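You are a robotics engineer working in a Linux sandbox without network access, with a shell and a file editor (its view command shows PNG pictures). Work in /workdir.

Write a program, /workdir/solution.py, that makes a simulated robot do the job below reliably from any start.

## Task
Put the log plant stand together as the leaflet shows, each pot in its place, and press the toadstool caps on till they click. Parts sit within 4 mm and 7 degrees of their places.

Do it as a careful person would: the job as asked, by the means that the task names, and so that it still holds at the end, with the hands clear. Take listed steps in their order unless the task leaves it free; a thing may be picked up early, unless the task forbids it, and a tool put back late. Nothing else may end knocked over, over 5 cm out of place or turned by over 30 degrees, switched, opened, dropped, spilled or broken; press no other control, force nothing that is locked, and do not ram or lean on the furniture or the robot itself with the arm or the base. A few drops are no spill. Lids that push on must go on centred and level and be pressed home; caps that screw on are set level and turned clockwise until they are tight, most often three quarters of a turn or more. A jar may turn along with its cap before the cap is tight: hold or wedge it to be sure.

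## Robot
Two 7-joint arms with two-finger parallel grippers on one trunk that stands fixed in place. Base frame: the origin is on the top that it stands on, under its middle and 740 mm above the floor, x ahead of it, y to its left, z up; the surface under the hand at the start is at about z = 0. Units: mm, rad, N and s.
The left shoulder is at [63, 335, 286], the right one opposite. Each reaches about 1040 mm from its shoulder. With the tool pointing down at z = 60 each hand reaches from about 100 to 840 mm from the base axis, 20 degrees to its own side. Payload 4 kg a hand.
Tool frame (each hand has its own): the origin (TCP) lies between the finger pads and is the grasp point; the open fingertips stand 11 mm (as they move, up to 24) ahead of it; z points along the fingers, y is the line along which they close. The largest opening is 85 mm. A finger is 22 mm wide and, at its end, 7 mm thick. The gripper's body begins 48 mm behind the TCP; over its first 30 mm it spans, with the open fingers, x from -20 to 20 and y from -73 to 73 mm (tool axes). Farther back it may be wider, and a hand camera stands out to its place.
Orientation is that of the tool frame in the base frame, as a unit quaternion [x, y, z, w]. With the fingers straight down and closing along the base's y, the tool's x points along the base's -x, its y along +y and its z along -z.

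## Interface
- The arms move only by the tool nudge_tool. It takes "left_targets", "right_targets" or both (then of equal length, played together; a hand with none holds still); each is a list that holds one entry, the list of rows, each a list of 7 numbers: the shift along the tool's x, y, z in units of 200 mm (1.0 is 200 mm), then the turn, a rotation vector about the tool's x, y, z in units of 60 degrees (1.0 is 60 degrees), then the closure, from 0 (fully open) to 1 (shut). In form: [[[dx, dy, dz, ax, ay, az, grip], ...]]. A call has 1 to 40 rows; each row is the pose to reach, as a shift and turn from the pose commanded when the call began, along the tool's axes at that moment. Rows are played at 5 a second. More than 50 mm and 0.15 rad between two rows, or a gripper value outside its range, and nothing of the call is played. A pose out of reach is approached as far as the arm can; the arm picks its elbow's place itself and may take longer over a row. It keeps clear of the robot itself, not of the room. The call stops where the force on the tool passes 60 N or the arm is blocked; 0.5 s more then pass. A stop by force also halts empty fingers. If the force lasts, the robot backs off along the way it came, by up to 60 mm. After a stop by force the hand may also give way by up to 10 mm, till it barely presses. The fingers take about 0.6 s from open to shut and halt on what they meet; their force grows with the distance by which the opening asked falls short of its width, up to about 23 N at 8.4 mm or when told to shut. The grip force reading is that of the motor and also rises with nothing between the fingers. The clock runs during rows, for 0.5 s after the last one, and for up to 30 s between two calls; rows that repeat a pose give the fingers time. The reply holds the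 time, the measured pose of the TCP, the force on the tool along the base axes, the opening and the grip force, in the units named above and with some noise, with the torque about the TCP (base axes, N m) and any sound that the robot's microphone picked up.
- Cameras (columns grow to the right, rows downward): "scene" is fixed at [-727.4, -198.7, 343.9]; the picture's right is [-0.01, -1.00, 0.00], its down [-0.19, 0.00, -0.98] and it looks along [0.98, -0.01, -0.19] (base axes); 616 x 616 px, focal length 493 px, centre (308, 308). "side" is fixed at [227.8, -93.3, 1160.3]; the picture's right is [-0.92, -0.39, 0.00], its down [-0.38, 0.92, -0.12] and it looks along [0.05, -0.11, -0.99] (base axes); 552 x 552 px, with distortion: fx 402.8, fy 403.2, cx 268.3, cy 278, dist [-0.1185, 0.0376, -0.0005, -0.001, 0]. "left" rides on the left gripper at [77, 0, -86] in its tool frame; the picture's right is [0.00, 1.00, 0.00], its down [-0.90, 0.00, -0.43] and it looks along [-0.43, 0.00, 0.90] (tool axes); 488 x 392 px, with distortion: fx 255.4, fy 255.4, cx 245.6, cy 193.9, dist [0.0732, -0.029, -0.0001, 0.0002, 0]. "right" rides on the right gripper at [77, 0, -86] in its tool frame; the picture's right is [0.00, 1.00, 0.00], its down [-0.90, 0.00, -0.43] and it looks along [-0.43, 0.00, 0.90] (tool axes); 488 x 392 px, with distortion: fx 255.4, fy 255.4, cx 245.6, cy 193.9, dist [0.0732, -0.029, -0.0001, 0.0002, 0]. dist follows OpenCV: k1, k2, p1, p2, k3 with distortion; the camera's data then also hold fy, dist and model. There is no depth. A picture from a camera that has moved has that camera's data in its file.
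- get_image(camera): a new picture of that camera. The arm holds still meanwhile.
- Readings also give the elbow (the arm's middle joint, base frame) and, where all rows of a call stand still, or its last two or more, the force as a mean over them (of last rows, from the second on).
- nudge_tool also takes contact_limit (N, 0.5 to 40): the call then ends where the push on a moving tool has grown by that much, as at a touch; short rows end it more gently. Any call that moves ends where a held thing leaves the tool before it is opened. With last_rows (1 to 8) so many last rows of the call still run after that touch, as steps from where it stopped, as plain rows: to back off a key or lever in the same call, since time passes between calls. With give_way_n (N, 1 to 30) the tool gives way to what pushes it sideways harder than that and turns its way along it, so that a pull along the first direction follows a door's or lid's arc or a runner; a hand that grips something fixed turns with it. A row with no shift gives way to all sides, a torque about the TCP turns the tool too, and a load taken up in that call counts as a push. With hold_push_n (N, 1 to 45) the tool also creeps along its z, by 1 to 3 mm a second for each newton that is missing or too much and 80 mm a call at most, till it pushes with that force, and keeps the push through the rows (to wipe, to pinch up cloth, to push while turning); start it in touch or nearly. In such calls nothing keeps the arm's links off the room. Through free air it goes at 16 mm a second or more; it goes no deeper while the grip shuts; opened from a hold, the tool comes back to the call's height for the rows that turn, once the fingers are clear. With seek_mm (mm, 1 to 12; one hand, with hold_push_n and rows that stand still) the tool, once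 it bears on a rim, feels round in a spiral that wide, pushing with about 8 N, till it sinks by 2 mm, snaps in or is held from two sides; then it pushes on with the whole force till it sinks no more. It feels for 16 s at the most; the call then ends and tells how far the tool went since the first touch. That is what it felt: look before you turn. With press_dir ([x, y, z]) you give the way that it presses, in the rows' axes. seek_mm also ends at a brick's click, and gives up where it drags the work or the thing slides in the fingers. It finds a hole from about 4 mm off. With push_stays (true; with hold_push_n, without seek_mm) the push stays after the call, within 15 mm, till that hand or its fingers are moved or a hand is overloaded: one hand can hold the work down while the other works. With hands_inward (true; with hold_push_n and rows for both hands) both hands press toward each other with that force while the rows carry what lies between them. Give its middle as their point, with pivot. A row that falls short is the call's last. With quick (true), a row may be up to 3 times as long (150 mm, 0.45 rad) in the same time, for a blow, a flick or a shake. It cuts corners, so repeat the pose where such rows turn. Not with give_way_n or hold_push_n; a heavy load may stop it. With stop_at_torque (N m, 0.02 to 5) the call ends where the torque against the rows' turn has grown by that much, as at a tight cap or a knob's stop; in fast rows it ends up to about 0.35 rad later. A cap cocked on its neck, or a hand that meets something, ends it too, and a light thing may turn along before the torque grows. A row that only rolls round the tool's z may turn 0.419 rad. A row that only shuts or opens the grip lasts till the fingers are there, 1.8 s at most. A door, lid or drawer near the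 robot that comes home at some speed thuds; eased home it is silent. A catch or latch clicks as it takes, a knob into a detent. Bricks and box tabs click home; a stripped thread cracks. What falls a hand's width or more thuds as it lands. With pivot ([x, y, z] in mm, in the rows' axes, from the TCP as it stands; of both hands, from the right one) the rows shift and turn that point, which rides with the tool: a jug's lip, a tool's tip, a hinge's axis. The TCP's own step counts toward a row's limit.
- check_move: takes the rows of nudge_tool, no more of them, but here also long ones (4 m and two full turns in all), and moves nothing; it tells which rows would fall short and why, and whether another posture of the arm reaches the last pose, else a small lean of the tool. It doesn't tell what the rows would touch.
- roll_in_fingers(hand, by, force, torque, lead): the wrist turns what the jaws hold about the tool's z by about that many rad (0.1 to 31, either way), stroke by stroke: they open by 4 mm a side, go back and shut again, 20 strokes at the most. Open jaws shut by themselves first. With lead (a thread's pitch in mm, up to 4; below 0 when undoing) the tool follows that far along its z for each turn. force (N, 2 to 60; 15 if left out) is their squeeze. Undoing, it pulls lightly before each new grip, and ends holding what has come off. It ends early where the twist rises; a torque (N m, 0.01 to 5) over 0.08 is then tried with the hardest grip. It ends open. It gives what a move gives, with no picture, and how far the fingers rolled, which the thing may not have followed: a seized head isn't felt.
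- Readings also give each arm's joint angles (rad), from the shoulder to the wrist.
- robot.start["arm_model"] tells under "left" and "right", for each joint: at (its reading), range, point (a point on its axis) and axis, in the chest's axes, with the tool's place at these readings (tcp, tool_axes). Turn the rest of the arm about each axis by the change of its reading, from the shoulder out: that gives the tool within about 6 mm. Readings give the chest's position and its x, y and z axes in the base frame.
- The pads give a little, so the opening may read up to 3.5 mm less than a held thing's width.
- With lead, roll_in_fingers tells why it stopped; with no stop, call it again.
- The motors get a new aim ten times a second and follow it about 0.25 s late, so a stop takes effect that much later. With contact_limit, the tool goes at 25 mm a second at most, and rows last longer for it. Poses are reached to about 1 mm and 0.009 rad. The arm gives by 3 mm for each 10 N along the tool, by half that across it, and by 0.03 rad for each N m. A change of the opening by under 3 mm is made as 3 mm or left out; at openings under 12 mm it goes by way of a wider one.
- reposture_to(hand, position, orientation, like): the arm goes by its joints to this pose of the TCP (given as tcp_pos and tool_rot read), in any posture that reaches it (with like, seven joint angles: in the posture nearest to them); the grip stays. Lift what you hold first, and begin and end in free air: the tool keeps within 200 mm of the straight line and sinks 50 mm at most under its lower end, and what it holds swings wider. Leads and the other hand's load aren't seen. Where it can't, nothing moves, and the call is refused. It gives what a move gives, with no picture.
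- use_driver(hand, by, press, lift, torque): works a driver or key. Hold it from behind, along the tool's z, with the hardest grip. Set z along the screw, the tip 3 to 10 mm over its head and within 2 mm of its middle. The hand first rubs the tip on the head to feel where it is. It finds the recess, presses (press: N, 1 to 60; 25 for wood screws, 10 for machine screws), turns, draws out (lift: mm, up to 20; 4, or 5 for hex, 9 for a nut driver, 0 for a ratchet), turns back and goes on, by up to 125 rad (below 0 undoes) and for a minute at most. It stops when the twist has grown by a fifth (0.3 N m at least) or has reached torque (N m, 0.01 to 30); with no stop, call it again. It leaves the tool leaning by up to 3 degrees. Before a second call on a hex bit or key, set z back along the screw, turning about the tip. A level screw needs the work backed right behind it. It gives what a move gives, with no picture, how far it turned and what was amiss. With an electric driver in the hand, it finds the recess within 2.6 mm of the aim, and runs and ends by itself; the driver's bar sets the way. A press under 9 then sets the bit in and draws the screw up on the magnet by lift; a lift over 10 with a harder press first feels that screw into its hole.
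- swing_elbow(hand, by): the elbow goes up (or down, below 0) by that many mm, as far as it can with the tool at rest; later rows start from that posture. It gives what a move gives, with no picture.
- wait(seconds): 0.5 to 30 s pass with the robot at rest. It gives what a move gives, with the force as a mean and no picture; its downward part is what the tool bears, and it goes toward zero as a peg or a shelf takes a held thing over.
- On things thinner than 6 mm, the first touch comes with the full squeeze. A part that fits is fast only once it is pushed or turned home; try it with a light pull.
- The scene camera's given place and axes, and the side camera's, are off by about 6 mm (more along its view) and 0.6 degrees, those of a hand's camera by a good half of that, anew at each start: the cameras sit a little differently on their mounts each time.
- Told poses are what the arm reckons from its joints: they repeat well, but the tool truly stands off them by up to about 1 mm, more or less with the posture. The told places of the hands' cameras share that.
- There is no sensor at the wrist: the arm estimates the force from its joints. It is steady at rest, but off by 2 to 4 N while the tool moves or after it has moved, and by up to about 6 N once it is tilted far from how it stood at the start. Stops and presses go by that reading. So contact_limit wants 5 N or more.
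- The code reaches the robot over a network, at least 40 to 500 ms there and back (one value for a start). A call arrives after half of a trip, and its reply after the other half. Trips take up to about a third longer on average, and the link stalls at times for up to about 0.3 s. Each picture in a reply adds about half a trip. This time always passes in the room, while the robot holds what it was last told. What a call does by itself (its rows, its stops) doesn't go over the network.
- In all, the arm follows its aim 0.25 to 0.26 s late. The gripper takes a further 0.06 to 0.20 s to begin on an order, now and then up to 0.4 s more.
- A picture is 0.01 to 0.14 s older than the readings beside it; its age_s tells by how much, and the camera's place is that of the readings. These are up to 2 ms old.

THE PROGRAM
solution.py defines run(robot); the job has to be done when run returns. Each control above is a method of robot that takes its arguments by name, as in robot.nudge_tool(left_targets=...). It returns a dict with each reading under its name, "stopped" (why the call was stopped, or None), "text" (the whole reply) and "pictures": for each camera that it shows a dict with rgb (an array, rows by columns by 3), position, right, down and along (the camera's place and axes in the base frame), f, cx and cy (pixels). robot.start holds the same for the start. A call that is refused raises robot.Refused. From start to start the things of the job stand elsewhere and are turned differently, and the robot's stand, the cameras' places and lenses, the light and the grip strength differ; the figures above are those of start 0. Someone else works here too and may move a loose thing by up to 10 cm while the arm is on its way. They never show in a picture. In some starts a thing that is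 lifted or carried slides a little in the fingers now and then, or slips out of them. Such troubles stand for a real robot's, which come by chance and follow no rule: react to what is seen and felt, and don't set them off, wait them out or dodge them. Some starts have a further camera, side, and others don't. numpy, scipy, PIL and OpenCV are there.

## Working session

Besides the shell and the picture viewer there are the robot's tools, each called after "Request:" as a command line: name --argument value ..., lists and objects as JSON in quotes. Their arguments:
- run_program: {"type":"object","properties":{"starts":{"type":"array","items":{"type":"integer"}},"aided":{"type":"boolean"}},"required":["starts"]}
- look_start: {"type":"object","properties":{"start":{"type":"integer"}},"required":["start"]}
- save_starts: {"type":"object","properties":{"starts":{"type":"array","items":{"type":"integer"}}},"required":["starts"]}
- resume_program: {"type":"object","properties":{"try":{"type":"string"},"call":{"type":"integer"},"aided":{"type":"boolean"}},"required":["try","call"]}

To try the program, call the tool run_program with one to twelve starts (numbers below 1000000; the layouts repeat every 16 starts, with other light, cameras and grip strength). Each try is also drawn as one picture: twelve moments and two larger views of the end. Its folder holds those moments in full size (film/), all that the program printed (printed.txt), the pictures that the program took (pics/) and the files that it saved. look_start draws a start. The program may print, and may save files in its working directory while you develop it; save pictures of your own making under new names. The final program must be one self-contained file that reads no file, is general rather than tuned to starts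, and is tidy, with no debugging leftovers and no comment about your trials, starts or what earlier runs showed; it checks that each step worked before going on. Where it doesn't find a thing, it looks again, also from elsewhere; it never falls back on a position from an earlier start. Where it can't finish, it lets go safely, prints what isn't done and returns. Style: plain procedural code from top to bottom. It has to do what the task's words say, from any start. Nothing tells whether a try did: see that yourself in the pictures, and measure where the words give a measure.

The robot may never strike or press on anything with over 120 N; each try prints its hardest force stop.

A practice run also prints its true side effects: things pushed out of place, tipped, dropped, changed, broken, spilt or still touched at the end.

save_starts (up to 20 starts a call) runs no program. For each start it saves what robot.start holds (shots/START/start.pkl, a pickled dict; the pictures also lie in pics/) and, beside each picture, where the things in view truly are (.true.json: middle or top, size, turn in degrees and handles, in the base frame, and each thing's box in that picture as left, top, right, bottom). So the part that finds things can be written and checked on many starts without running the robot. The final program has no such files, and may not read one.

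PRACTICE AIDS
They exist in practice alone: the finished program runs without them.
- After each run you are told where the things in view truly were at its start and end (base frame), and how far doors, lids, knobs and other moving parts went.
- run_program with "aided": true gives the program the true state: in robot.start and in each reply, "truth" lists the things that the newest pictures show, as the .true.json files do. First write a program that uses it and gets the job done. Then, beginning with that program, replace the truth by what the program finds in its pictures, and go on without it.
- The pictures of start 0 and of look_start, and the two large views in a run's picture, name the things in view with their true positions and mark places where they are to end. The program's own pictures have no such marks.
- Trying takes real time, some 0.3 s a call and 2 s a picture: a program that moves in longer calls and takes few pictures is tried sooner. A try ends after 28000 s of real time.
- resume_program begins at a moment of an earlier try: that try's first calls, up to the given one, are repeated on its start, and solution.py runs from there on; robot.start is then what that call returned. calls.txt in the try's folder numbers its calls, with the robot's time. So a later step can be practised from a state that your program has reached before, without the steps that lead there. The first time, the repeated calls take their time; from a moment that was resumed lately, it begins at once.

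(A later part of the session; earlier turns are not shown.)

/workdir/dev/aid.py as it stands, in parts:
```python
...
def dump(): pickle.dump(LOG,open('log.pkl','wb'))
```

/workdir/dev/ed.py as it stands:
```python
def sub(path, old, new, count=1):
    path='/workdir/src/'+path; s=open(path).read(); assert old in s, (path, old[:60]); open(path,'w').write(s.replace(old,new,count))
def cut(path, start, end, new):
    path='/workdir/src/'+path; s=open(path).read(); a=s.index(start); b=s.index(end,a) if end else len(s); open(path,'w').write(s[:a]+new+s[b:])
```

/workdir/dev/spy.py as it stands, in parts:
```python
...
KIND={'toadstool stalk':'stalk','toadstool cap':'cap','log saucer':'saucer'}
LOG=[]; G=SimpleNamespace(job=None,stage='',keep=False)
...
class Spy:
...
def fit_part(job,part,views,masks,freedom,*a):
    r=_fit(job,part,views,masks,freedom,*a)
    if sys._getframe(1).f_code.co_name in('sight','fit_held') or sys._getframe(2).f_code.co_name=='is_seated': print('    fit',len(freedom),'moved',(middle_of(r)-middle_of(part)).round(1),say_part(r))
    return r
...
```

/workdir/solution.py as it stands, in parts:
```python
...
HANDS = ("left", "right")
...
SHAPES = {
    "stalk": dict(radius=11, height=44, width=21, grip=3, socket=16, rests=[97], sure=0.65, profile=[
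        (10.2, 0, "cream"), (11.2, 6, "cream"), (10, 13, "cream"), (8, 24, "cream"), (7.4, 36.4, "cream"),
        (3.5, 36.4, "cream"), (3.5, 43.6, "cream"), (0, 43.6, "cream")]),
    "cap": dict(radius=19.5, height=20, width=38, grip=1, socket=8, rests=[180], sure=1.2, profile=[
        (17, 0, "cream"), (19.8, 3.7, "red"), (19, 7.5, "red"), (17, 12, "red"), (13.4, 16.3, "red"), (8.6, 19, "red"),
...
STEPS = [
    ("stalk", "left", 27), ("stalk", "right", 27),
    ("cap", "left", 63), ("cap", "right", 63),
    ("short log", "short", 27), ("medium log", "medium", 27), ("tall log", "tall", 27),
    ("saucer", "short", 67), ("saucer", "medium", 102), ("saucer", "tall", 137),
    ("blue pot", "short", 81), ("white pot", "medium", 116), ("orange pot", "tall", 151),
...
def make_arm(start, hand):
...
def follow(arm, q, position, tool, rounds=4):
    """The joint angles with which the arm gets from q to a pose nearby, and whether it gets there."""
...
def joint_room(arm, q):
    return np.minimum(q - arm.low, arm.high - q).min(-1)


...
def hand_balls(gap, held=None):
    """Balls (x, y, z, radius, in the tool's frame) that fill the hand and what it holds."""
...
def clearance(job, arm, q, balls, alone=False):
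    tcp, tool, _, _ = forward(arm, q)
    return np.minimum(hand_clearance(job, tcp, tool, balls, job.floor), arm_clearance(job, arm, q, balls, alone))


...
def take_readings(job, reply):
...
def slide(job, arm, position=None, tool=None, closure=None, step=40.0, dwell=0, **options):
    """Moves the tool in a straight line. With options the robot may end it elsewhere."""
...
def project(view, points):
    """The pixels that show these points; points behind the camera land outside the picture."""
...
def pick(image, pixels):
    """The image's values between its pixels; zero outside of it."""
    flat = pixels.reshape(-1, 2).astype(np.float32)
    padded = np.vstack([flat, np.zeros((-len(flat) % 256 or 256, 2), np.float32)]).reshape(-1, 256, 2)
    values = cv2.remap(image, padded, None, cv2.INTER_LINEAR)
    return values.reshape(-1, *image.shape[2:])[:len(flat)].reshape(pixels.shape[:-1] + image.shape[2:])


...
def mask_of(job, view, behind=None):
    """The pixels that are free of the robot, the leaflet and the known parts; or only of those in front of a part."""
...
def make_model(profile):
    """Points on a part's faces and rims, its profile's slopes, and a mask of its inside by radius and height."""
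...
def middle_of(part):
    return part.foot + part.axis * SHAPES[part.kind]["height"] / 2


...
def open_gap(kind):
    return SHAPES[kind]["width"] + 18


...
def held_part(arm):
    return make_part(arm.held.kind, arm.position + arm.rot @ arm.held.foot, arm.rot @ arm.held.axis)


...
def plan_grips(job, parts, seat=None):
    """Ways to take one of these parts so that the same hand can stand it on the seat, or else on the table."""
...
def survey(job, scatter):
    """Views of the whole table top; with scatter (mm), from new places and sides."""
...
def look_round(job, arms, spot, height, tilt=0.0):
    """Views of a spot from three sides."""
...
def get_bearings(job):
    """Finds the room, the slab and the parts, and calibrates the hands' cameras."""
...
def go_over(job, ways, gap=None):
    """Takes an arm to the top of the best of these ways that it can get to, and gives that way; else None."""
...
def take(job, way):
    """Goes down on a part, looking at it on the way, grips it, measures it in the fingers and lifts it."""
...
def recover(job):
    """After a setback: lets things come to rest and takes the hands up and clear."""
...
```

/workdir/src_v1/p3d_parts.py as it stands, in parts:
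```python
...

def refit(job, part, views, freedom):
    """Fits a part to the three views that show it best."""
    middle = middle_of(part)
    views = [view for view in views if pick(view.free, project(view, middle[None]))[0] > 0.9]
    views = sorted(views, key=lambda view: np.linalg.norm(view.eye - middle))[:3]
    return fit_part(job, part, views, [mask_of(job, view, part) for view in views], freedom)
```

```bash
cd /workdir/dev; python - <<'EOF'
from ed import *
cut('p3d_parts.py','def refit(',None,'''def refit(job, part, views, freedom):
    """Fits a part to the three nearest views that show it."""
    middle = middle_of(part)
    views = [view for view in views if pick(view.free, project(view, middle[None]))[0] > 0.9]
    views = sorted(views, key=lambda view: np.linalg.norm(view.eye - middle))[:6]
    masks = [mask_of(job, view, part) for view in views]
    best = np.argsort([pick(mask, project(view, middle[None]))[0] < 0.9 for view, mask in zip(views, masks)], kind="stable")[:3]
    return fit_part(job, part, [views[i] for i in best], [masks[i] for i in best], freedom)
''')
EOF
cat > e8.py <<'EOF'


def run(robot):
    t=time.time(); robot=Spy(robot)
    job = SimpleNamespace(
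        robot=robot, arms={hand: make_arm(robot.start, hand) for hand in HANDS}, random=np.random.default_rng(int(abs(robot.start['left_joint angles'][0]*1e3)+robot.start['pictures']['left']['rgb'].sum())),
        models={kind: make_model(shape["profile"]) for kind, shape in SHAPES.items()},
        leaflet=None, wall=None, wall_doubt=0.07, floor=130, slab=None, parts=[],
        ready=False, stale=False, checked=False, unease=0, clicks=0, tries=[0] * len(STEPS))
    G.job=job; take_readings(job, robot.start); R=job.random
    for arm in job.arms.values(): arm.aim, arm.aim_rot = arm.position, arm.rot
    try:
        for k in range(3):
            try: get_bearings(job); break
            except Setback as e: print('Setback',e); recover(job)
        spots=[]; job.unease=0
        kinds=['stalk','cap','saucer','saucer',R.choice(['short log','medium log','tall log']),R.choice(['blue pot','white pot','orange pot']),R.choice(['white pot','stalk','cap','short log','tall log'])]
        used=[]
        for kind in kinds:
            parts=[p for p in job.parts if p.kind==kind and not any(p is u for u in used)]
            if not parts: continue
            part=parts[R.integers(len(parts))]; used.append(part)
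            try:
                way=go_over(job,plan_grips(job,[part]),open_gap(kind))
                if way is None: continue
                take(job,way); arm=way.arm
                for k in range(12):
                    lean=R.uniform(0.6,1.2) if kind in('cap','saucer') else R.uniform(0.3,0.7)
                    tool=arm.aim_rot@Rotation.from_rotvec([0,lean*R.choice([-1,1,1]),0]).as_matrix(); pos=arm.aim+[0,0,R.uniform(0,40)]
                    q=arm.q; good=True
                    for s in np.linspace(0,1,7)[1:]:
                        q,ok=follow(arm,q,arm.aim+s*(pos-arm.aim),arm.aim_rot@Rotation.from_rotvec(s*Rotation.from_matrix(arm.aim_rot.T@tool).as_rotvec()).as_matrix())
                        good&=bool(ok[0] and joint_room(arm,q)[0]>0.1 and clearance(job,arm,q,hand_balls(85,arm.held))[0]>10)
                    if good: slide(job,arm,pos,tool); break
                print('DROPPING',kind,middle_of(held_part(arm)).round(),'lean',np.degrees(np.arccos(held_part(arm).axis[2])).round())
                slide(job,arm,closure=0); arm.held=None; take_readings(job,robot.wait(seconds=2))
            except Setback as e: print('Setback',e); recover(job)
            if not any(part is p for p in job.parts): job.parts.append(part)
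            spots.append(middle_of(part))
        job.floor=100; G.stage='data'
        survey(job,0); T={}
        survey(job,90)
        for e in LOG[-16:]:
            for x in e['truth'] or []:
                if KIND.get(x['name'],x['name']) in SHAPES and x['tilt']>10: T[(x['name'],round(x['centre'][0]/8),round(x['centre'][1]/8))]=x
        for x in T.values():
            print('FALLEN',x); look_round(job,job.arms.values(),np.array(x['centre']),250+x['centre'][2])
    except Exception: print('CRASH',traceback.format_exc())
    print('REAL %.0f'%(time.time()-t)); pickle.dump(LOG,open('log.pkl','wb')); print('\n'*3000)
EOF
cd ..; cat src/p*.py dev/spy.py dev/e8.py > solution.py; python -c "import ast;ast.parse(open('solution.py').read())"
```

```text
(no output)
```

Request:
run_program --starts '[12,13,14,15,16,17,18,19,20,21]' --aided true

```text
start 12: the program ran to its end; ended at 458 s after 281 calls; force stops 0; side effects: none; picture: runs/012_start12/film.png
truly, at the start (base frame, mm): trunk slab middle [280.0, -127.0, 22.0], turned -141.0 degrees; tall log middle [99.0, -183.0, 60.0], turned 34.0 degrees; log saucer middle [319.0, -362.0, 11.0], turned 141.0 degrees; orange pot middle [553.0, -268.0, 25.0], turned -18.0 degrees; medium log middle [159.0, 294.0, 42.0], turned 112.0 degrees; log saucer middle [638.0, -305.0, 11.0], turned 135.0 degrees; white pot middle [569.0, -174.0, 25.0], turned 37.0 degrees; short log middle [187.0, 53.0, 25.0], turned -70.0 degrees; log saucer middle [529.0, -497.0, 11.0], turned -91.0 degrees; blue pot middle [435.0, -288.0, 25.0], turned 6.0 degrees; toadstool stalk middle [82.0, 75.0, 22.0], turned -40.0 degrees; toadstool stalk middle [410.0, -191.0, 22.0], turned 73.0 degrees; toadstool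 cap middle [256.0, 102.0, 10.0], turned -68.0 degrees; toadstool cap middle [122.0, -10.0, 10.0], turned 14.0 degrees; plant stand leaflet middle [487.0, 108.0, 133.0], turned -45.0 degrees
truly, at the end (base frame, mm): trunk slab middle [280.0, -127.0, 22.0], turned -141.0 degrees; tall log middle [49.0, -122.0, 17.0], turned 14.0 degrees; log saucer middle [316.0, -366.0, 11.0], turned 144.0 degrees; orange pot middle [530.0, -285.0, 25.0], turned -22.0 degrees; medium log middle [159.0, 294.0, 42.0], turned 112.0 degrees; log saucer middle [722.0, -405.0, 11.0], turned -55.0 degrees; white pot middle [569.0, -174.0, 25.0], turned 37.0 degrees; short log middle [189.0, 47.0, 17.0], turned -81.0 degrees; log saucer middle [529.0, -497.0, 11.0], turned -91.0 degrees; blue pot middle [435.0, -288.0, 25.0], turned 6.0 degrees; toadstool stalk middle [82.0, 75.0, 22.0], turned -40.0 degrees; toadstool stalk middle [487.0, -251.0, 10.0], turned 60.0 degrees; toadstool cap middle [256.0, 102.0, 10.0], turned -68.0 degrees; toadstool cap middle [51.0, -35.0, 12.0], turned 62.0 degrees; medium cork ring middle [-120.0, 226.0, 8.0], turned -45.0 degrees; large cork ring middle [-180.0, 286.0, 8.0], turned -45.0 degrees

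start 13: the program ran to its end; ended at 429 s after 237 calls; force stops 0; side effects: none; picture: runs/012_start13/film.png
truly, at the start (base frame, mm): trunk slab middle [309.0, -124.0, 22.0], turned 135.0 degrees; tall log middle [35.0, 235.0, 60.0], turned 24.0 degrees; log saucer middle [221.0, -362.0, 11.0], turned -143.0 degrees; orange pot middle [429.0, -482.0, 25.0], turned -98.0 degrees; medium log middle [245.0, 49.0, 42.0], turned 47.0 degrees; log saucer middle [374.0, -338.0, 11.0], turned -125.0 degrees; white pot middle [512.0, -232.0, 25.0], turned -79.0 degrees; short log middle [118.0, 151.0, 25.0], turned 119.0 degrees; log saucer middle [648.0, -262.0, 11.0], turned 99.0 degrees; blue pot middle [445.0, -274.0, 25.0], turned 27.0 degrees; toadstool stalk middle [209.0, 153.0, 22.0], turned 172.0 degrees; toadstool stalk middle [127.0, -227.0, 22.0], turned 118.0 degrees; toadstool cap middle [338.0, 27.0, 10.0], turned 54.0 degrees; toadstool cap middle [101.0, -173.0, 10.0], turned 107.0 degrees; plant stand leaflet middle [513.0, 79.0, 133.0], turned -45.0 degrees
truly, at the end (base frame, mm): trunk slab middle [309.0, -124.0, 22.0], turned 135.0 degrees; tall log middle [63.0, 126.0, 17.0], turned 28.0 degrees; log saucer middle [218.0, -404.0, 28.0], turned -35.0 degrees; orange pot middle [429.0, -482.0, 25.0], turned -98.0 degrees; medium log middle [245.0, 49.0, 42.0], turned 47.0 degrees; log saucer middle [374.0, -338.0, 11.0], turned -125.0 degrees; white pot middle [512.0, -232.0, 25.0], turned -79.0 degrees; short log middle [118.0, 151.0, 25.0], turned 119.0 degrees; log saucer middle [782.0, -245.0, 11.0], turned 93.0 degrees; blue pot middle [484.0, -314.0, 25.0], turned 27.0 degrees; toadstool stalk middle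 [209.0, 153.0, 22.0], turned 172.0 degrees; toadstool stalk middle [125.0, -286.0, 10.0], turned -173.0 degrees; toadstool cap middle [96.0, 183.0, 10.0], turned -179.0 degrees; toadstool cap middle [101.0, -173.0, 10.0], turned 107.0 degrees; two-way hub middle [-60.0, 315.0, 10.0], turned -45.0 degrees; medium cork ring middle [-120.0, 226.0, 8.0], turned -45.0 degrees

start 14: the program ran to its end; ended at 485 s after 253 calls; force stops 0; side effects: none; picture: runs/012_start14/film.png
truly, at the start (base frame, mm): trunk slab middle [293.0, -120.0, 22.0], turned -45.0 degrees; tall log middle [181.0, -264.0, 60.0], turned -143.0 degrees; log saucer middle [626.0, -179.0, 11.0], turned 134.0 degrees; orange pot middle [530.0, -260.0, 25.0], turned 78.0 degrees; medium log middle [216.0, 152.0, 42.0], turned 55.0 degrees; log saucer middle [439.0, -244.0, 11.0], turned -44.0 degrees; white pot middle [451.0, -496.0, 25.0], turned 151.0 degrees; short log middle [8.0, 231.0, 25.0], turned -146.0 degrees; log saucer middle [364.0, -343.0, 11.0], turned 104.0 degrees; blue pot middle [274.0, -295.0, 25.0], turned 53.0 degrees; toadstool stalk middle [-28.0, 122.0, 22.0], turned -35.0 degrees; toadstool stalk middle [421.0, -73.0, 22.0], turned 47.0 degrees; toadstool cap middle [347.0, 26.0, 10.0], turned -166.0 degrees; toadstool cap middle [38.0, -172.0, 10.0], turned -75.0 degrees; plant stand leaflet middle [499.0, 84.0, 133.0], turned -45.0 degrees
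truly, at the end (base frame, mm): trunk slab middle [293.0, -120.0, 22.0], turned -45.0 degrees; tall log middle [150.0, -279.0, 60.0], turned -131.0 degrees; log saucer middle [610.0, -168.0, 11.0], turned 147.0 degrees; orange pot middle [530.0, -260.0, 25.0], turned 78.0 degrees; medium log middle [216.0, 152.0, 42.0], turned 55.0 degrees; log saucer middle [439.0, -244.0, 11.0], turned -44.0 degrees; white pot middle [451.0, -496.0, 25.0], turned 151.0 degrees; short log middle [8.0, 231.0, 25.0], turned -146.0 degrees; log saucer middle [346.0, -284.0, 11.0], turned 60.0 degrees; blue pot middle [286.0, -307.0, 25.0], turned 59.0 degrees; toadstool stalk middle [-28.0, 122.0, 22.0], turned -35.0 degrees; toadstool stalk middle [397.0, -72.0, 10.0], turned 121.0 degrees; toadstool cap middle [329.0, 8.0, 10.0], turned -115.0 degrees; toadstool cap middle [72.0, -215.0, 10.0], turned -94.0 degrees; plant stand leaflet middle [499.0, 84.0, 133.0], turned -45.0 degrees

start 15: the program ran to its end; ended at 628 s after 360 calls; force stops 0; side effects: none; picture: runs/012_start15/film.png
truly, at the start (base frame, mm): trunk slab middle [248.0, -240.0, 22.0], turned 38.0 degrees; tall log middle [210.0, -18.0, 60.0], turned -174.0 degrees; log saucer middle [258.0, -479.0, 11.0], turned -9.0 degrees; orange pot middle [583.0, -475.0, 25.0], turned -16.0 degrees; medium log middle [84.0, 121.0, 42.0], turned 69.0 degrees; log saucer middle [621.0, -260.0, 11.0], turned 40.0 degrees; white pot middle [162.0, -397.0, 25.0], turned 118.0 degrees; short log middle [210.0, 133.0, 25.0], turned 97.0 degrees; log saucer middle [514.0, -415.0, 11.0], turned -48.0 degrees; blue pot middle [589.0, -363.0, 25.0], turned 88.0 degrees; toadstool stalk middle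 [-21.0, -144.0, 22.0], turned -113.0 degrees; toadstool stalk middle [121.0, 44.0, 22.0], turned -118.0 degrees; toadstool cap middle [101.0, -160.0, 10.0], turned -165.0 degrees; toadstool cap middle [308.0, -59.0, 10.0], turned -114.0 degrees; plant stand leaflet middle [477.0, -10.0, 133.0], turned -44.0 degrees
truly, at the end (base frame, mm): trunk slab middle [248.0, -240.0, 22.0], turned 38.0 degrees; tall log middle [256.0, -31.0, 17.0], turned -96.0 degrees; log saucer middle [181.0, -361.0, 11.0], turned 148.0 degrees; orange pot middle [583.0, -475.0, 25.0], turned -16.0 degrees; medium log middle [84.0, 121.0, 42.0], turned 69.0 degrees; log saucer middle [621.0, -260.0, 11.0], turned 40.0 degrees; white pot middle [161.0, -446.0, 21.0], turned 144.0 degrees; short log middle [210.0, 133.0, 25.0], turned 97.0 degrees; log saucer middle [514.0, -415.0, 11.0], turned -49.0 degrees; blue pot middle [589.0, -363.0, 25.0], turned 88.0 degrees; toadstool stalk middle [-9.0, -139.0, 10.0], turned -88.0 degrees; toadstool stalk middle [82.0, 68.0, 10.0], turned -117.0 degrees; toadstool cap middle [101.0, -160.0, 10.0], turned -165.0 degrees; toadstool cap middle [249.0, -109.0, 10.0], turned 176.0 degrees; medium cork ring middle [-120.0, 156.0, 8.0], turned -45.0 degrees; two-way hub middle [-60.0, 244.0, 10.0], turned -45.0 degrees

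start 16: the program ran to its end; ended at 531 s after 322 calls; force stops 0; side effects: none; picture: runs/012_start16/film.png
truly, at the start (base frame, mm): trunk slab middle [328.0, -155.0, 22.0], turned -45.0 degrees; tall log middle [344.0, 26.0, 60.0], turned -74.0 degrees; log saucer middle [295.0, -330.0, 11.0], turned -110.0 degrees; orange pot middle [537.0, -198.0, 25.0], turned 21.0 degrees; medium log middle [-6.0, 142.0, 42.0], turned 146.0 degrees; log saucer middle [404.0, -348.0, 11.0], turned -45.0 degrees; white pot middle [470.0, -549.0, 25.0], turned 44.0 degrees; short log middle [113.0, 184.0, 25.0], turned -134.0 degrees; log saucer middle [352.0, -474.0, 11.0], turned -14.0 degrees; blue pot middle [499.0, -297.0, 25.0], turned -47.0 degrees; toadstool stalk middle [285.0, 131.0, 22.0], turned 140.0 degrees; toadstool stalk middle [456.0, -57.0, 22.0], turned 43.0 degrees; toadstool cap middle [278.0, 52.0, 10.0], turned 56.0 degrees; toadstool cap middle [201.0, -1.0, 10.0], turned -153.0 degrees; plant stand leaflet middle [570.0, 23.0, 133.0], turned -45.0 degrees
truly, at the end (base frame, mm): trunk slab middle [328.0, -155.0, 22.0], turned -45.0 degrees; tall log middle [436.0, -57.0, 17.0], turned 14.0 degrees; log saucer middle [305.0, -483.0, 23.0], turned 124.0 degrees; orange pot middle [537.0, -198.0, 25.0], turned 21.0 degrees; medium log middle [-6.0, 142.0, 42.0], turned 146.0 degrees; log saucer middle [404.0, -348.0, 11.0], turned -45.0 degrees; white pot middle [442.0, -547.0, 25.0], turned 44.0 degrees; short log middle [63.0, 194.0, 17.0], turned -28.0 degrees; log saucer middle [282.0, -443.0, 11.0], turned 14.0 degrees; blue pot middle [499.0, -297.0, 25.0], turned -47.0 degrees; toadstool stalk middle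 [285.0, 131.0, 22.0], turned 140.0 degrees; toadstool stalk middle [508.0, -68.0, 10.0], turned 71.0 degrees; toadstool cap middle [278.0, 52.0, 10.0], turned 56.0 degrees; toadstool cap middle [181.0, 169.0, 10.0], turned -50.0 degrees; plant stand leaflet middle [570.0, 23.0, 133.0], turned -45.0 degrees; armature leaflet middle [-68.0, 667.0, 133.0], turned -45.0 degrees

start 17: the program ran to its end; ended at 389 s after 243 calls; force stops 0; side effects: none; picture: runs/012_start17/film.png
truly, at the start (base frame, mm): trunk slab middle [322.0, -192.0, 22.0], turned -90.0 degrees; tall log middle [142.0, -97.0, 60.0], turned -47.0 degrees; log saucer middle [174.0, -324.0, 11.0], turned 79.0 degrees; orange pot middle [340.0, -400.0, 25.0], turned 70.0 degrees; medium log middle [73.0, -133.0, 42.0], turned -102.0 degrees; log saucer middle [84.0, -521.0, 11.0], turned -117.0 degrees; white pot middle [173.0, -434.0, 25.0], turned 158.0 degrees; short log middle [237.0, -3.0, 25.0], turned -48.0 degrees; log saucer middle [352.0, -529.0, 11.0], turned -73.0 degrees; blue pot middle [479.0, -116.0, 25.0], turned 122.0 degrees; toadstool stalk middle [497.0, -194.0, 22.0], turned -76.0 degrees; toadstool stalk middle [168.0, -157.0, 22.0], turned -11.0 degrees; toadstool cap middle [287.0, 206.0, 10.0], turned 177.0 degrees; toadstool cap middle [518.0, 20.0, 10.0], turned 98.0 degrees; plant stand leaflet middle [625.0, -235.0, 133.0], turned -91.0 degrees
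truly, at the end (base frame, mm): trunk slab middle [322.0, -192.0, 22.0], turned -90.0 degrees; tall log middle [115.0, -71.0, 17.0], turned -103.0 degrees; log saucer middle [174.0, -325.0, 11.0], turned 77.0 degrees; orange pot middle [340.0, -400.0, 25.0], turned 70.0 degrees; medium log middle [73.0, -133.0, 42.0], turned -102.0 degrees; log saucer middle [48.0, -537.0, 11.0], turned -113.0 degrees; white pot middle [143.0, -409.0, 21.0], turned -176.0 degrees; short log middle [237.0, -3.0, 25.0], turned -48.0 degrees; log saucer middle [352.0, -529.0, 11.0], turned -73.0 degrees; blue pot middle [479.0, -116.0, 25.0], turned 122.0 degrees; toadstool stalk middle [497.0, -194.0, 22.0], turned -76.0 degrees; toadstool stalk middle [243.0, -96.0, 10.0], turned -154.0 degrees; toadstool cap middle [132.0, 62.0, 10.0], turned 159.0 degrees; toadstool cap middle [518.0, 20.0, 10.0], turned 98.0 degrees; medium cork ring middle [275.0, 345.0, 8.0], turned -90.0 degrees; two-way hub middle [380.0, 365.0, 10.0], turned -90.0 degrees

start 18: the program ran to its end; ended at 478 s after 271 calls; force stops 0; side effects: ps saucer0 on the floor; picture: runs/012_start18/film.png
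truly, at the start (base frame, mm): trunk slab middle [299.0, -151.0, 22.0], turned -42.0 degrees; tall log middle [180.0, 169.0, 60.0], turned 109.0 degrees; log saucer middle [299.0, -392.0, 11.0], turned -98.0 degrees; orange pot middle [614.0, -148.0, 25.0], turned 164.0 degrees; medium log middle [78.0, 203.0, 42.0], turned -113.0 degrees; log saucer middle [479.0, -237.0, 11.0], turned -132.0 degrees; white pot middle [725.0, -217.0, 25.0], turned -168.0 degrees; short log middle [55.0, 74.0, 25.0], turned -157.0 degrees; log saucer middle [461.0, -389.0, 11.0], turned -99.0 degrees; blue pot middle [609.0, -368.0, 25.0], turned 151.0 degrees; toadstool stalk middle [183.0, 40.0, 22.0], turned -47.0 degrees; toadstool stalk middle [451.0, -70.0, 22.0], turned -138.0 degrees; toadstool cap middle [221.0, -315.0, 10.0], turned -88.0 degrees; toadstool cap middle [116.0, -188.0, 10.0], turned 138.0 degrees; plant stand leaflet middle [472.0, 123.0, 133.0], turned -44.0 degrees
truly, at the end (base frame, mm): trunk slab middle [299.0, -151.0, 22.0], turned -42.0 degrees; tall log middle [219.0, 215.0, 17.0], turned 131.0 degrees; log saucer middle [573.0, -749.0, -729.0], turned 27.0 degrees; orange pot middle [614.0, -148.0, 25.0], turned 164.0 degrees; medium log middle [78.0, 203.0, 42.0], turned -113.0 degrees; log saucer middle [479.0, -237.0, 11.0], turned -132.0 degrees; white pot middle [725.0, -217.0, 25.0], turned -168.0 degrees; short log middle [55.0, 74.0, 25.0], turned -157.0 degrees; log saucer middle [367.0, -401.0, 29.0], turned 153.0 degrees; blue pot middle [619.0, -398.0, 25.0], turned 148.0 degrees; toadstool stalk middle [173.0, -87.0, 10.0], turned -20.0 degrees; toadstool stalk middle [451.0, -70.0, 22.0], turned -138.0 degrees; toadstool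 cap middle [219.0, -314.0, 10.0], turned -91.0 degrees; toadstool cap middle [80.0, -261.0, 10.0], turned -160.0 degrees; plant stand leaflet middle [472.0, 123.0, 133.0], turned -44.0 degrees; four-way hub middle [-138.0, 414.0, 10.0], turned -45.0 degrees

start 19: the program ran to its end; ended at 407 s after 259 calls; force stops 0; side effects: ps saucer2 on the floor; picture: runs/012_start19/film.png
truly, at the start (base frame, mm): trunk slab middle [276.0, -90.0, 22.0], turned -41.0 degrees; tall log middle [72.0, 143.0, 60.0], turned -151.0 degrees; log saucer middle [391.0, -241.0, 11.0], turned 128.0 degrees; orange pot middle [387.0, 6.0, 25.0], turned 65.0 degrees; medium log middle [-52.0, 200.0, 42.0], turned -9.0 degrees; log saucer middle [162.0, -194.0, 11.0], turned -56.0 degrees; white pot middle [499.0, -160.0, 25.0], turned 85.0 degrees; short log middle [186.0, 67.0, 25.0], turned 102.0 degrees; log saucer middle [605.0, -384.0, 11.0], turned 132.0 degrees; blue pot middle [409.0, -359.0, 25.0], turned -47.0 degrees; toadstool stalk middle [516.0, -225.0, 22.0], turned 144.0 degrees; toadstool stalk middle [264.0, 180.0, 22.0], turned 96.0 degrees; toadstool cap middle [219.0, 141.0, 10.0], turned 38.0 degrees; toadstool cap middle [66.0, -91.0, 10.0], turned 28.0 degrees; plant stand leaflet middle [521.0, 82.0, 133.0], turned -46.0 degrees
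truly, at the end (base frame, mm): trunk slab middle [276.0, -90.0, 22.0], turned -41.0 degrees; tall log middle [72.0, 143.0, 60.0], turned -151.0 degrees; log saucer middle [368.0, -232.0, 11.0], turned -161.0 degrees; orange pot middle [379.0, 4.0, 25.0], turned 61.0 degrees; medium log middle [-118.0, 114.0, 17.0], turned -173.0 degrees; log saucer middle [162.0, -194.0, 11.0], turned -56.0 degrees; white pot middle [501.0, -182.0, 25.0], turned 91.0 degrees; short log middle [186.0, 67.0, 25.0], turned 102.0 degrees; log saucer middle [612.0, -401.0, -729.0], turned -152.0 degrees; blue pot middle [409.0, -359.0, 25.0], turned -47.0 degrees; toadstool stalk middle [513.0, -267.0, 10.0], turned -35.0 degrees; toadstool stalk middle [264.0, 180.0, 22.0], turned 96.0 degrees; toadstool cap middle [219.0, 141.0, 10.0], turned 38.0 degrees; toadstool cap middle [38.0, -53.0, 10.0], turned 39.0 degrees; medium cork ring middle [-120.0, 226.0, 8.0], turned -45.0 degrees; plant stand leaflet middle [521.0, 82.0, 133.0], turned -46.0 degrees

start 20: the program ran to its end; ended at 481 s after 269 calls; force stops 0; side effects: none; picture: runs/012_start20/film.png
truly, at the start (base frame, mm): trunk slab middle [293.0, -120.0, 22.0], turned -45.0 degrees; tall log middle [128.0, -232.0, 60.0], turned 164.0 degrees; log saucer middle [281.0, -335.0, 11.0], turned 112.0 degrees; orange pot middle [231.0, -255.0, 25.0], turned 69.0 degrees; medium log middle [235.0, 174.0, 42.0], turned -32.0 degrees; log saucer middle [547.0, -426.0, 11.0], turned -139.0 degrees; white pot middle [682.0, -233.0, 25.0], turned 106.0 degrees; short log middle [247.0, 76.0, 25.0], turned -66.0 degrees; log saucer middle [514.0, -202.0, 11.0], turned 158.0 degrees; blue pot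 middle [613.0, -365.0, 25.0], turned 18.0 degrees; toadstool stalk middle [188.0, 2.0, 22.0], turned -139.0 degrees; toadstool stalk middle [311.0, 45.0, 22.0], turned 101.0 degrees; toadstool cap middle [117.0, 24.0, 10.0], turned -109.0 degrees; toadstool cap middle [353.0, 10.0, 10.0], turned 143.0 degrees; plant stand leaflet middle [505.0, 76.0, 133.0], turned -48.0 degrees
truly, at the end (base frame, mm): trunk slab middle [293.0, -120.0, 22.0], turned -45.0 degrees; tall log middle [131.0, -118.0, 17.0], turned -30.0 degrees; log saucer middle [281.0, -335.0, 11.0], turned 112.0 degrees; orange pot middle [213.0, -276.0, 25.0], turned 67.0 degrees; medium log middle [235.0, 174.0, 42.0], turned -32.0 degrees; log saucer middle [577.0, -267.0, 29.0], turned -121.0 degrees; white pot middle [682.0, -233.0, 25.0], turned 106.0 degrees; short log middle [247.0, 76.0, 25.0], turned -66.0 degrees; log saucer middle [560.0, -153.0, 28.0], turned 157.0 degrees; blue pot middle [624.0, -360.0, 25.0], turned 23.0 degrees; toadstool stalk middle [188.0, 2.0, 22.0], turned -139.0 degrees; toadstool stalk middle [294.0, 33.0, 10.0], turned 99.0 degrees; toadstool cap middle [47.0, 89.0, 20.0], turned 135.0 degrees; toadstool cap middle [353.0, 10.0, 10.0], turned 143.0 degrees; medium cork ring middle [-120.0, 226.0, 8.0], turned -45.0 degrees; two-way hub middle [-60.0, 315.0, 10.0], turned -45.0 degrees

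start 21: the program ran to its end; ended at 767 s after 384 calls; force stops 0; side effects: none; picture: runs/012_start21/film.png
truly, at the start (base frame, mm): trunk slab middle [222.0, -190.0, 22.0], turned -45.0 degrees; tall log middle [110.0, -33.0, 60.0], turned -109.0 degrees; log saucer middle [274.0, -404.0, 11.0], turned -168.0 degrees; orange pot middle [431.0, -291.0, 25.0], turned 162.0 degrees; medium log middle [62.0, -236.0, 42.0], turned -28.0 degrees; log saucer middle [355.0, -342.0, 11.0], turned 98.0 degrees; white pot middle [630.0, -290.0, 25.0], turned 108.0 degrees; short log middle [167.0, 64.0, 25.0], turned -153.0 degrees; log saucer middle [520.0, -480.0, 11.0], turned 62.0 degrees; blue pot middle [527.0, -310.0, 25.0], turned -163.0 degrees; toadstool stalk middle [176.0, -346.0, 22.0], turned 19.0 degrees; toadstool stalk middle [358.0, -128.0, 22.0], turned -87.0 degrees; toadstool cap middle [49.0, 80.0, 10.0], turned 123.0 degrees; toadstool cap middle [119.0, 193.0, 10.0], turned 91.0 degrees; plant stand leaflet middle [420.0, 32.0, 133.0], turned -46.0 degrees
truly, at the end (base frame, mm): trunk slab middle [175.0, -199.0, 22.0], turned -37.0 degrees; tall log middle [114.0, 28.0, 17.0], turned 172.0 degrees; log saucer middle [190.0, -329.0, 11.0], turned -127.0 degrees; orange pot middle [431.0, -291.0, 25.0], turned 162.0 degrees; medium log middle [62.0, -236.0, 42.0], turned -36.0 degrees; log saucer middle [296.0, -481.0, 29.0], turned 39.0 degrees; white pot middle [651.0, -298.0, 25.0], turned 106.0 degrees; short log middle [167.0, 64.0, 25.0], turned -153.0 degrees; log saucer middle [520.0, -480.0, 11.0], turned 62.0 degrees; blue pot middle [527.0, -310.0, 25.0], turned -163.0 degrees; toadstool stalk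 middle [131.0, -326.0, 9.0], turned -120.0 degrees; toadstool stalk middle [358.0, -128.0, 22.0], turned -87.0 degrees; toadstool cap middle [49.0, 80.0, 10.0], turned 123.0 degrees; toadstool cap middle [119.0, 192.0, 10.0], turned 86.0 degrees; plant stand leaflet middle [420.0, 32.0, 133.0], turned -46.0 degrees; two-way hub middle [-131.0, 244.0, 10.0], turned -45.0 degrees
```

```bash
cd /workdir; wc -l src/*.py; ls dev runs | head -120
```

```text
  126 src/p0_head.py
  234 src/p1_arm.py
  209 src/p2_move.py
  141 src/p3a_view.py
  128 src/p3b_model.py
  126 src/p3c_room.py
   79 src/p3d_parts.py
  179 src/p4_plan.py
  209 src/p5_stock.py
  272 src/p6_job.py
 1703 total
dev:
aid.py
c1.py
c2.py
cal1.py
cal10.npy
cal2.py
cal3.pkl
cal3.py
cal4.py
classes.pkl
col1.py
common.py
data.py
dist.py
e1.py
e2.py
e3.py
e4.py
e5.py
e6.py
e7.py
e8.py
ed.py
exlib.py
f1.py
f2.py
f3.py
f4.py
feas.py
kin.py
l1.py
l2.py
l3.py
m1.py
mc.py
mcs.sh
mont.py
o1.py
o2.py
o3.py
o4.py
outline.pkl
outline2.pkl
rp.py
s1.py
s2.py
spy.py
stuck.py
sum.py
t1.py
t2.py
t3.py
v1.py
v2.py
world.py
xl.py

runs:
002_start0
003_start0
004_start0
005_start1
006_start10
007_start2
008_start2
008_start3
008_start4
009_start0
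009_start1
009_start5
009_start6
009_start7
009_start8
010_start0
010_start1
011_start10
011_start11
011_start2
011_start3
011_start4
011_start5
011_start6
011_start7
011_start8
011_start9
012_start12
012_start13
012_start14
012_start15
012_start16
012_start17
012_start18
012_start19
012_start20
012_start21
```

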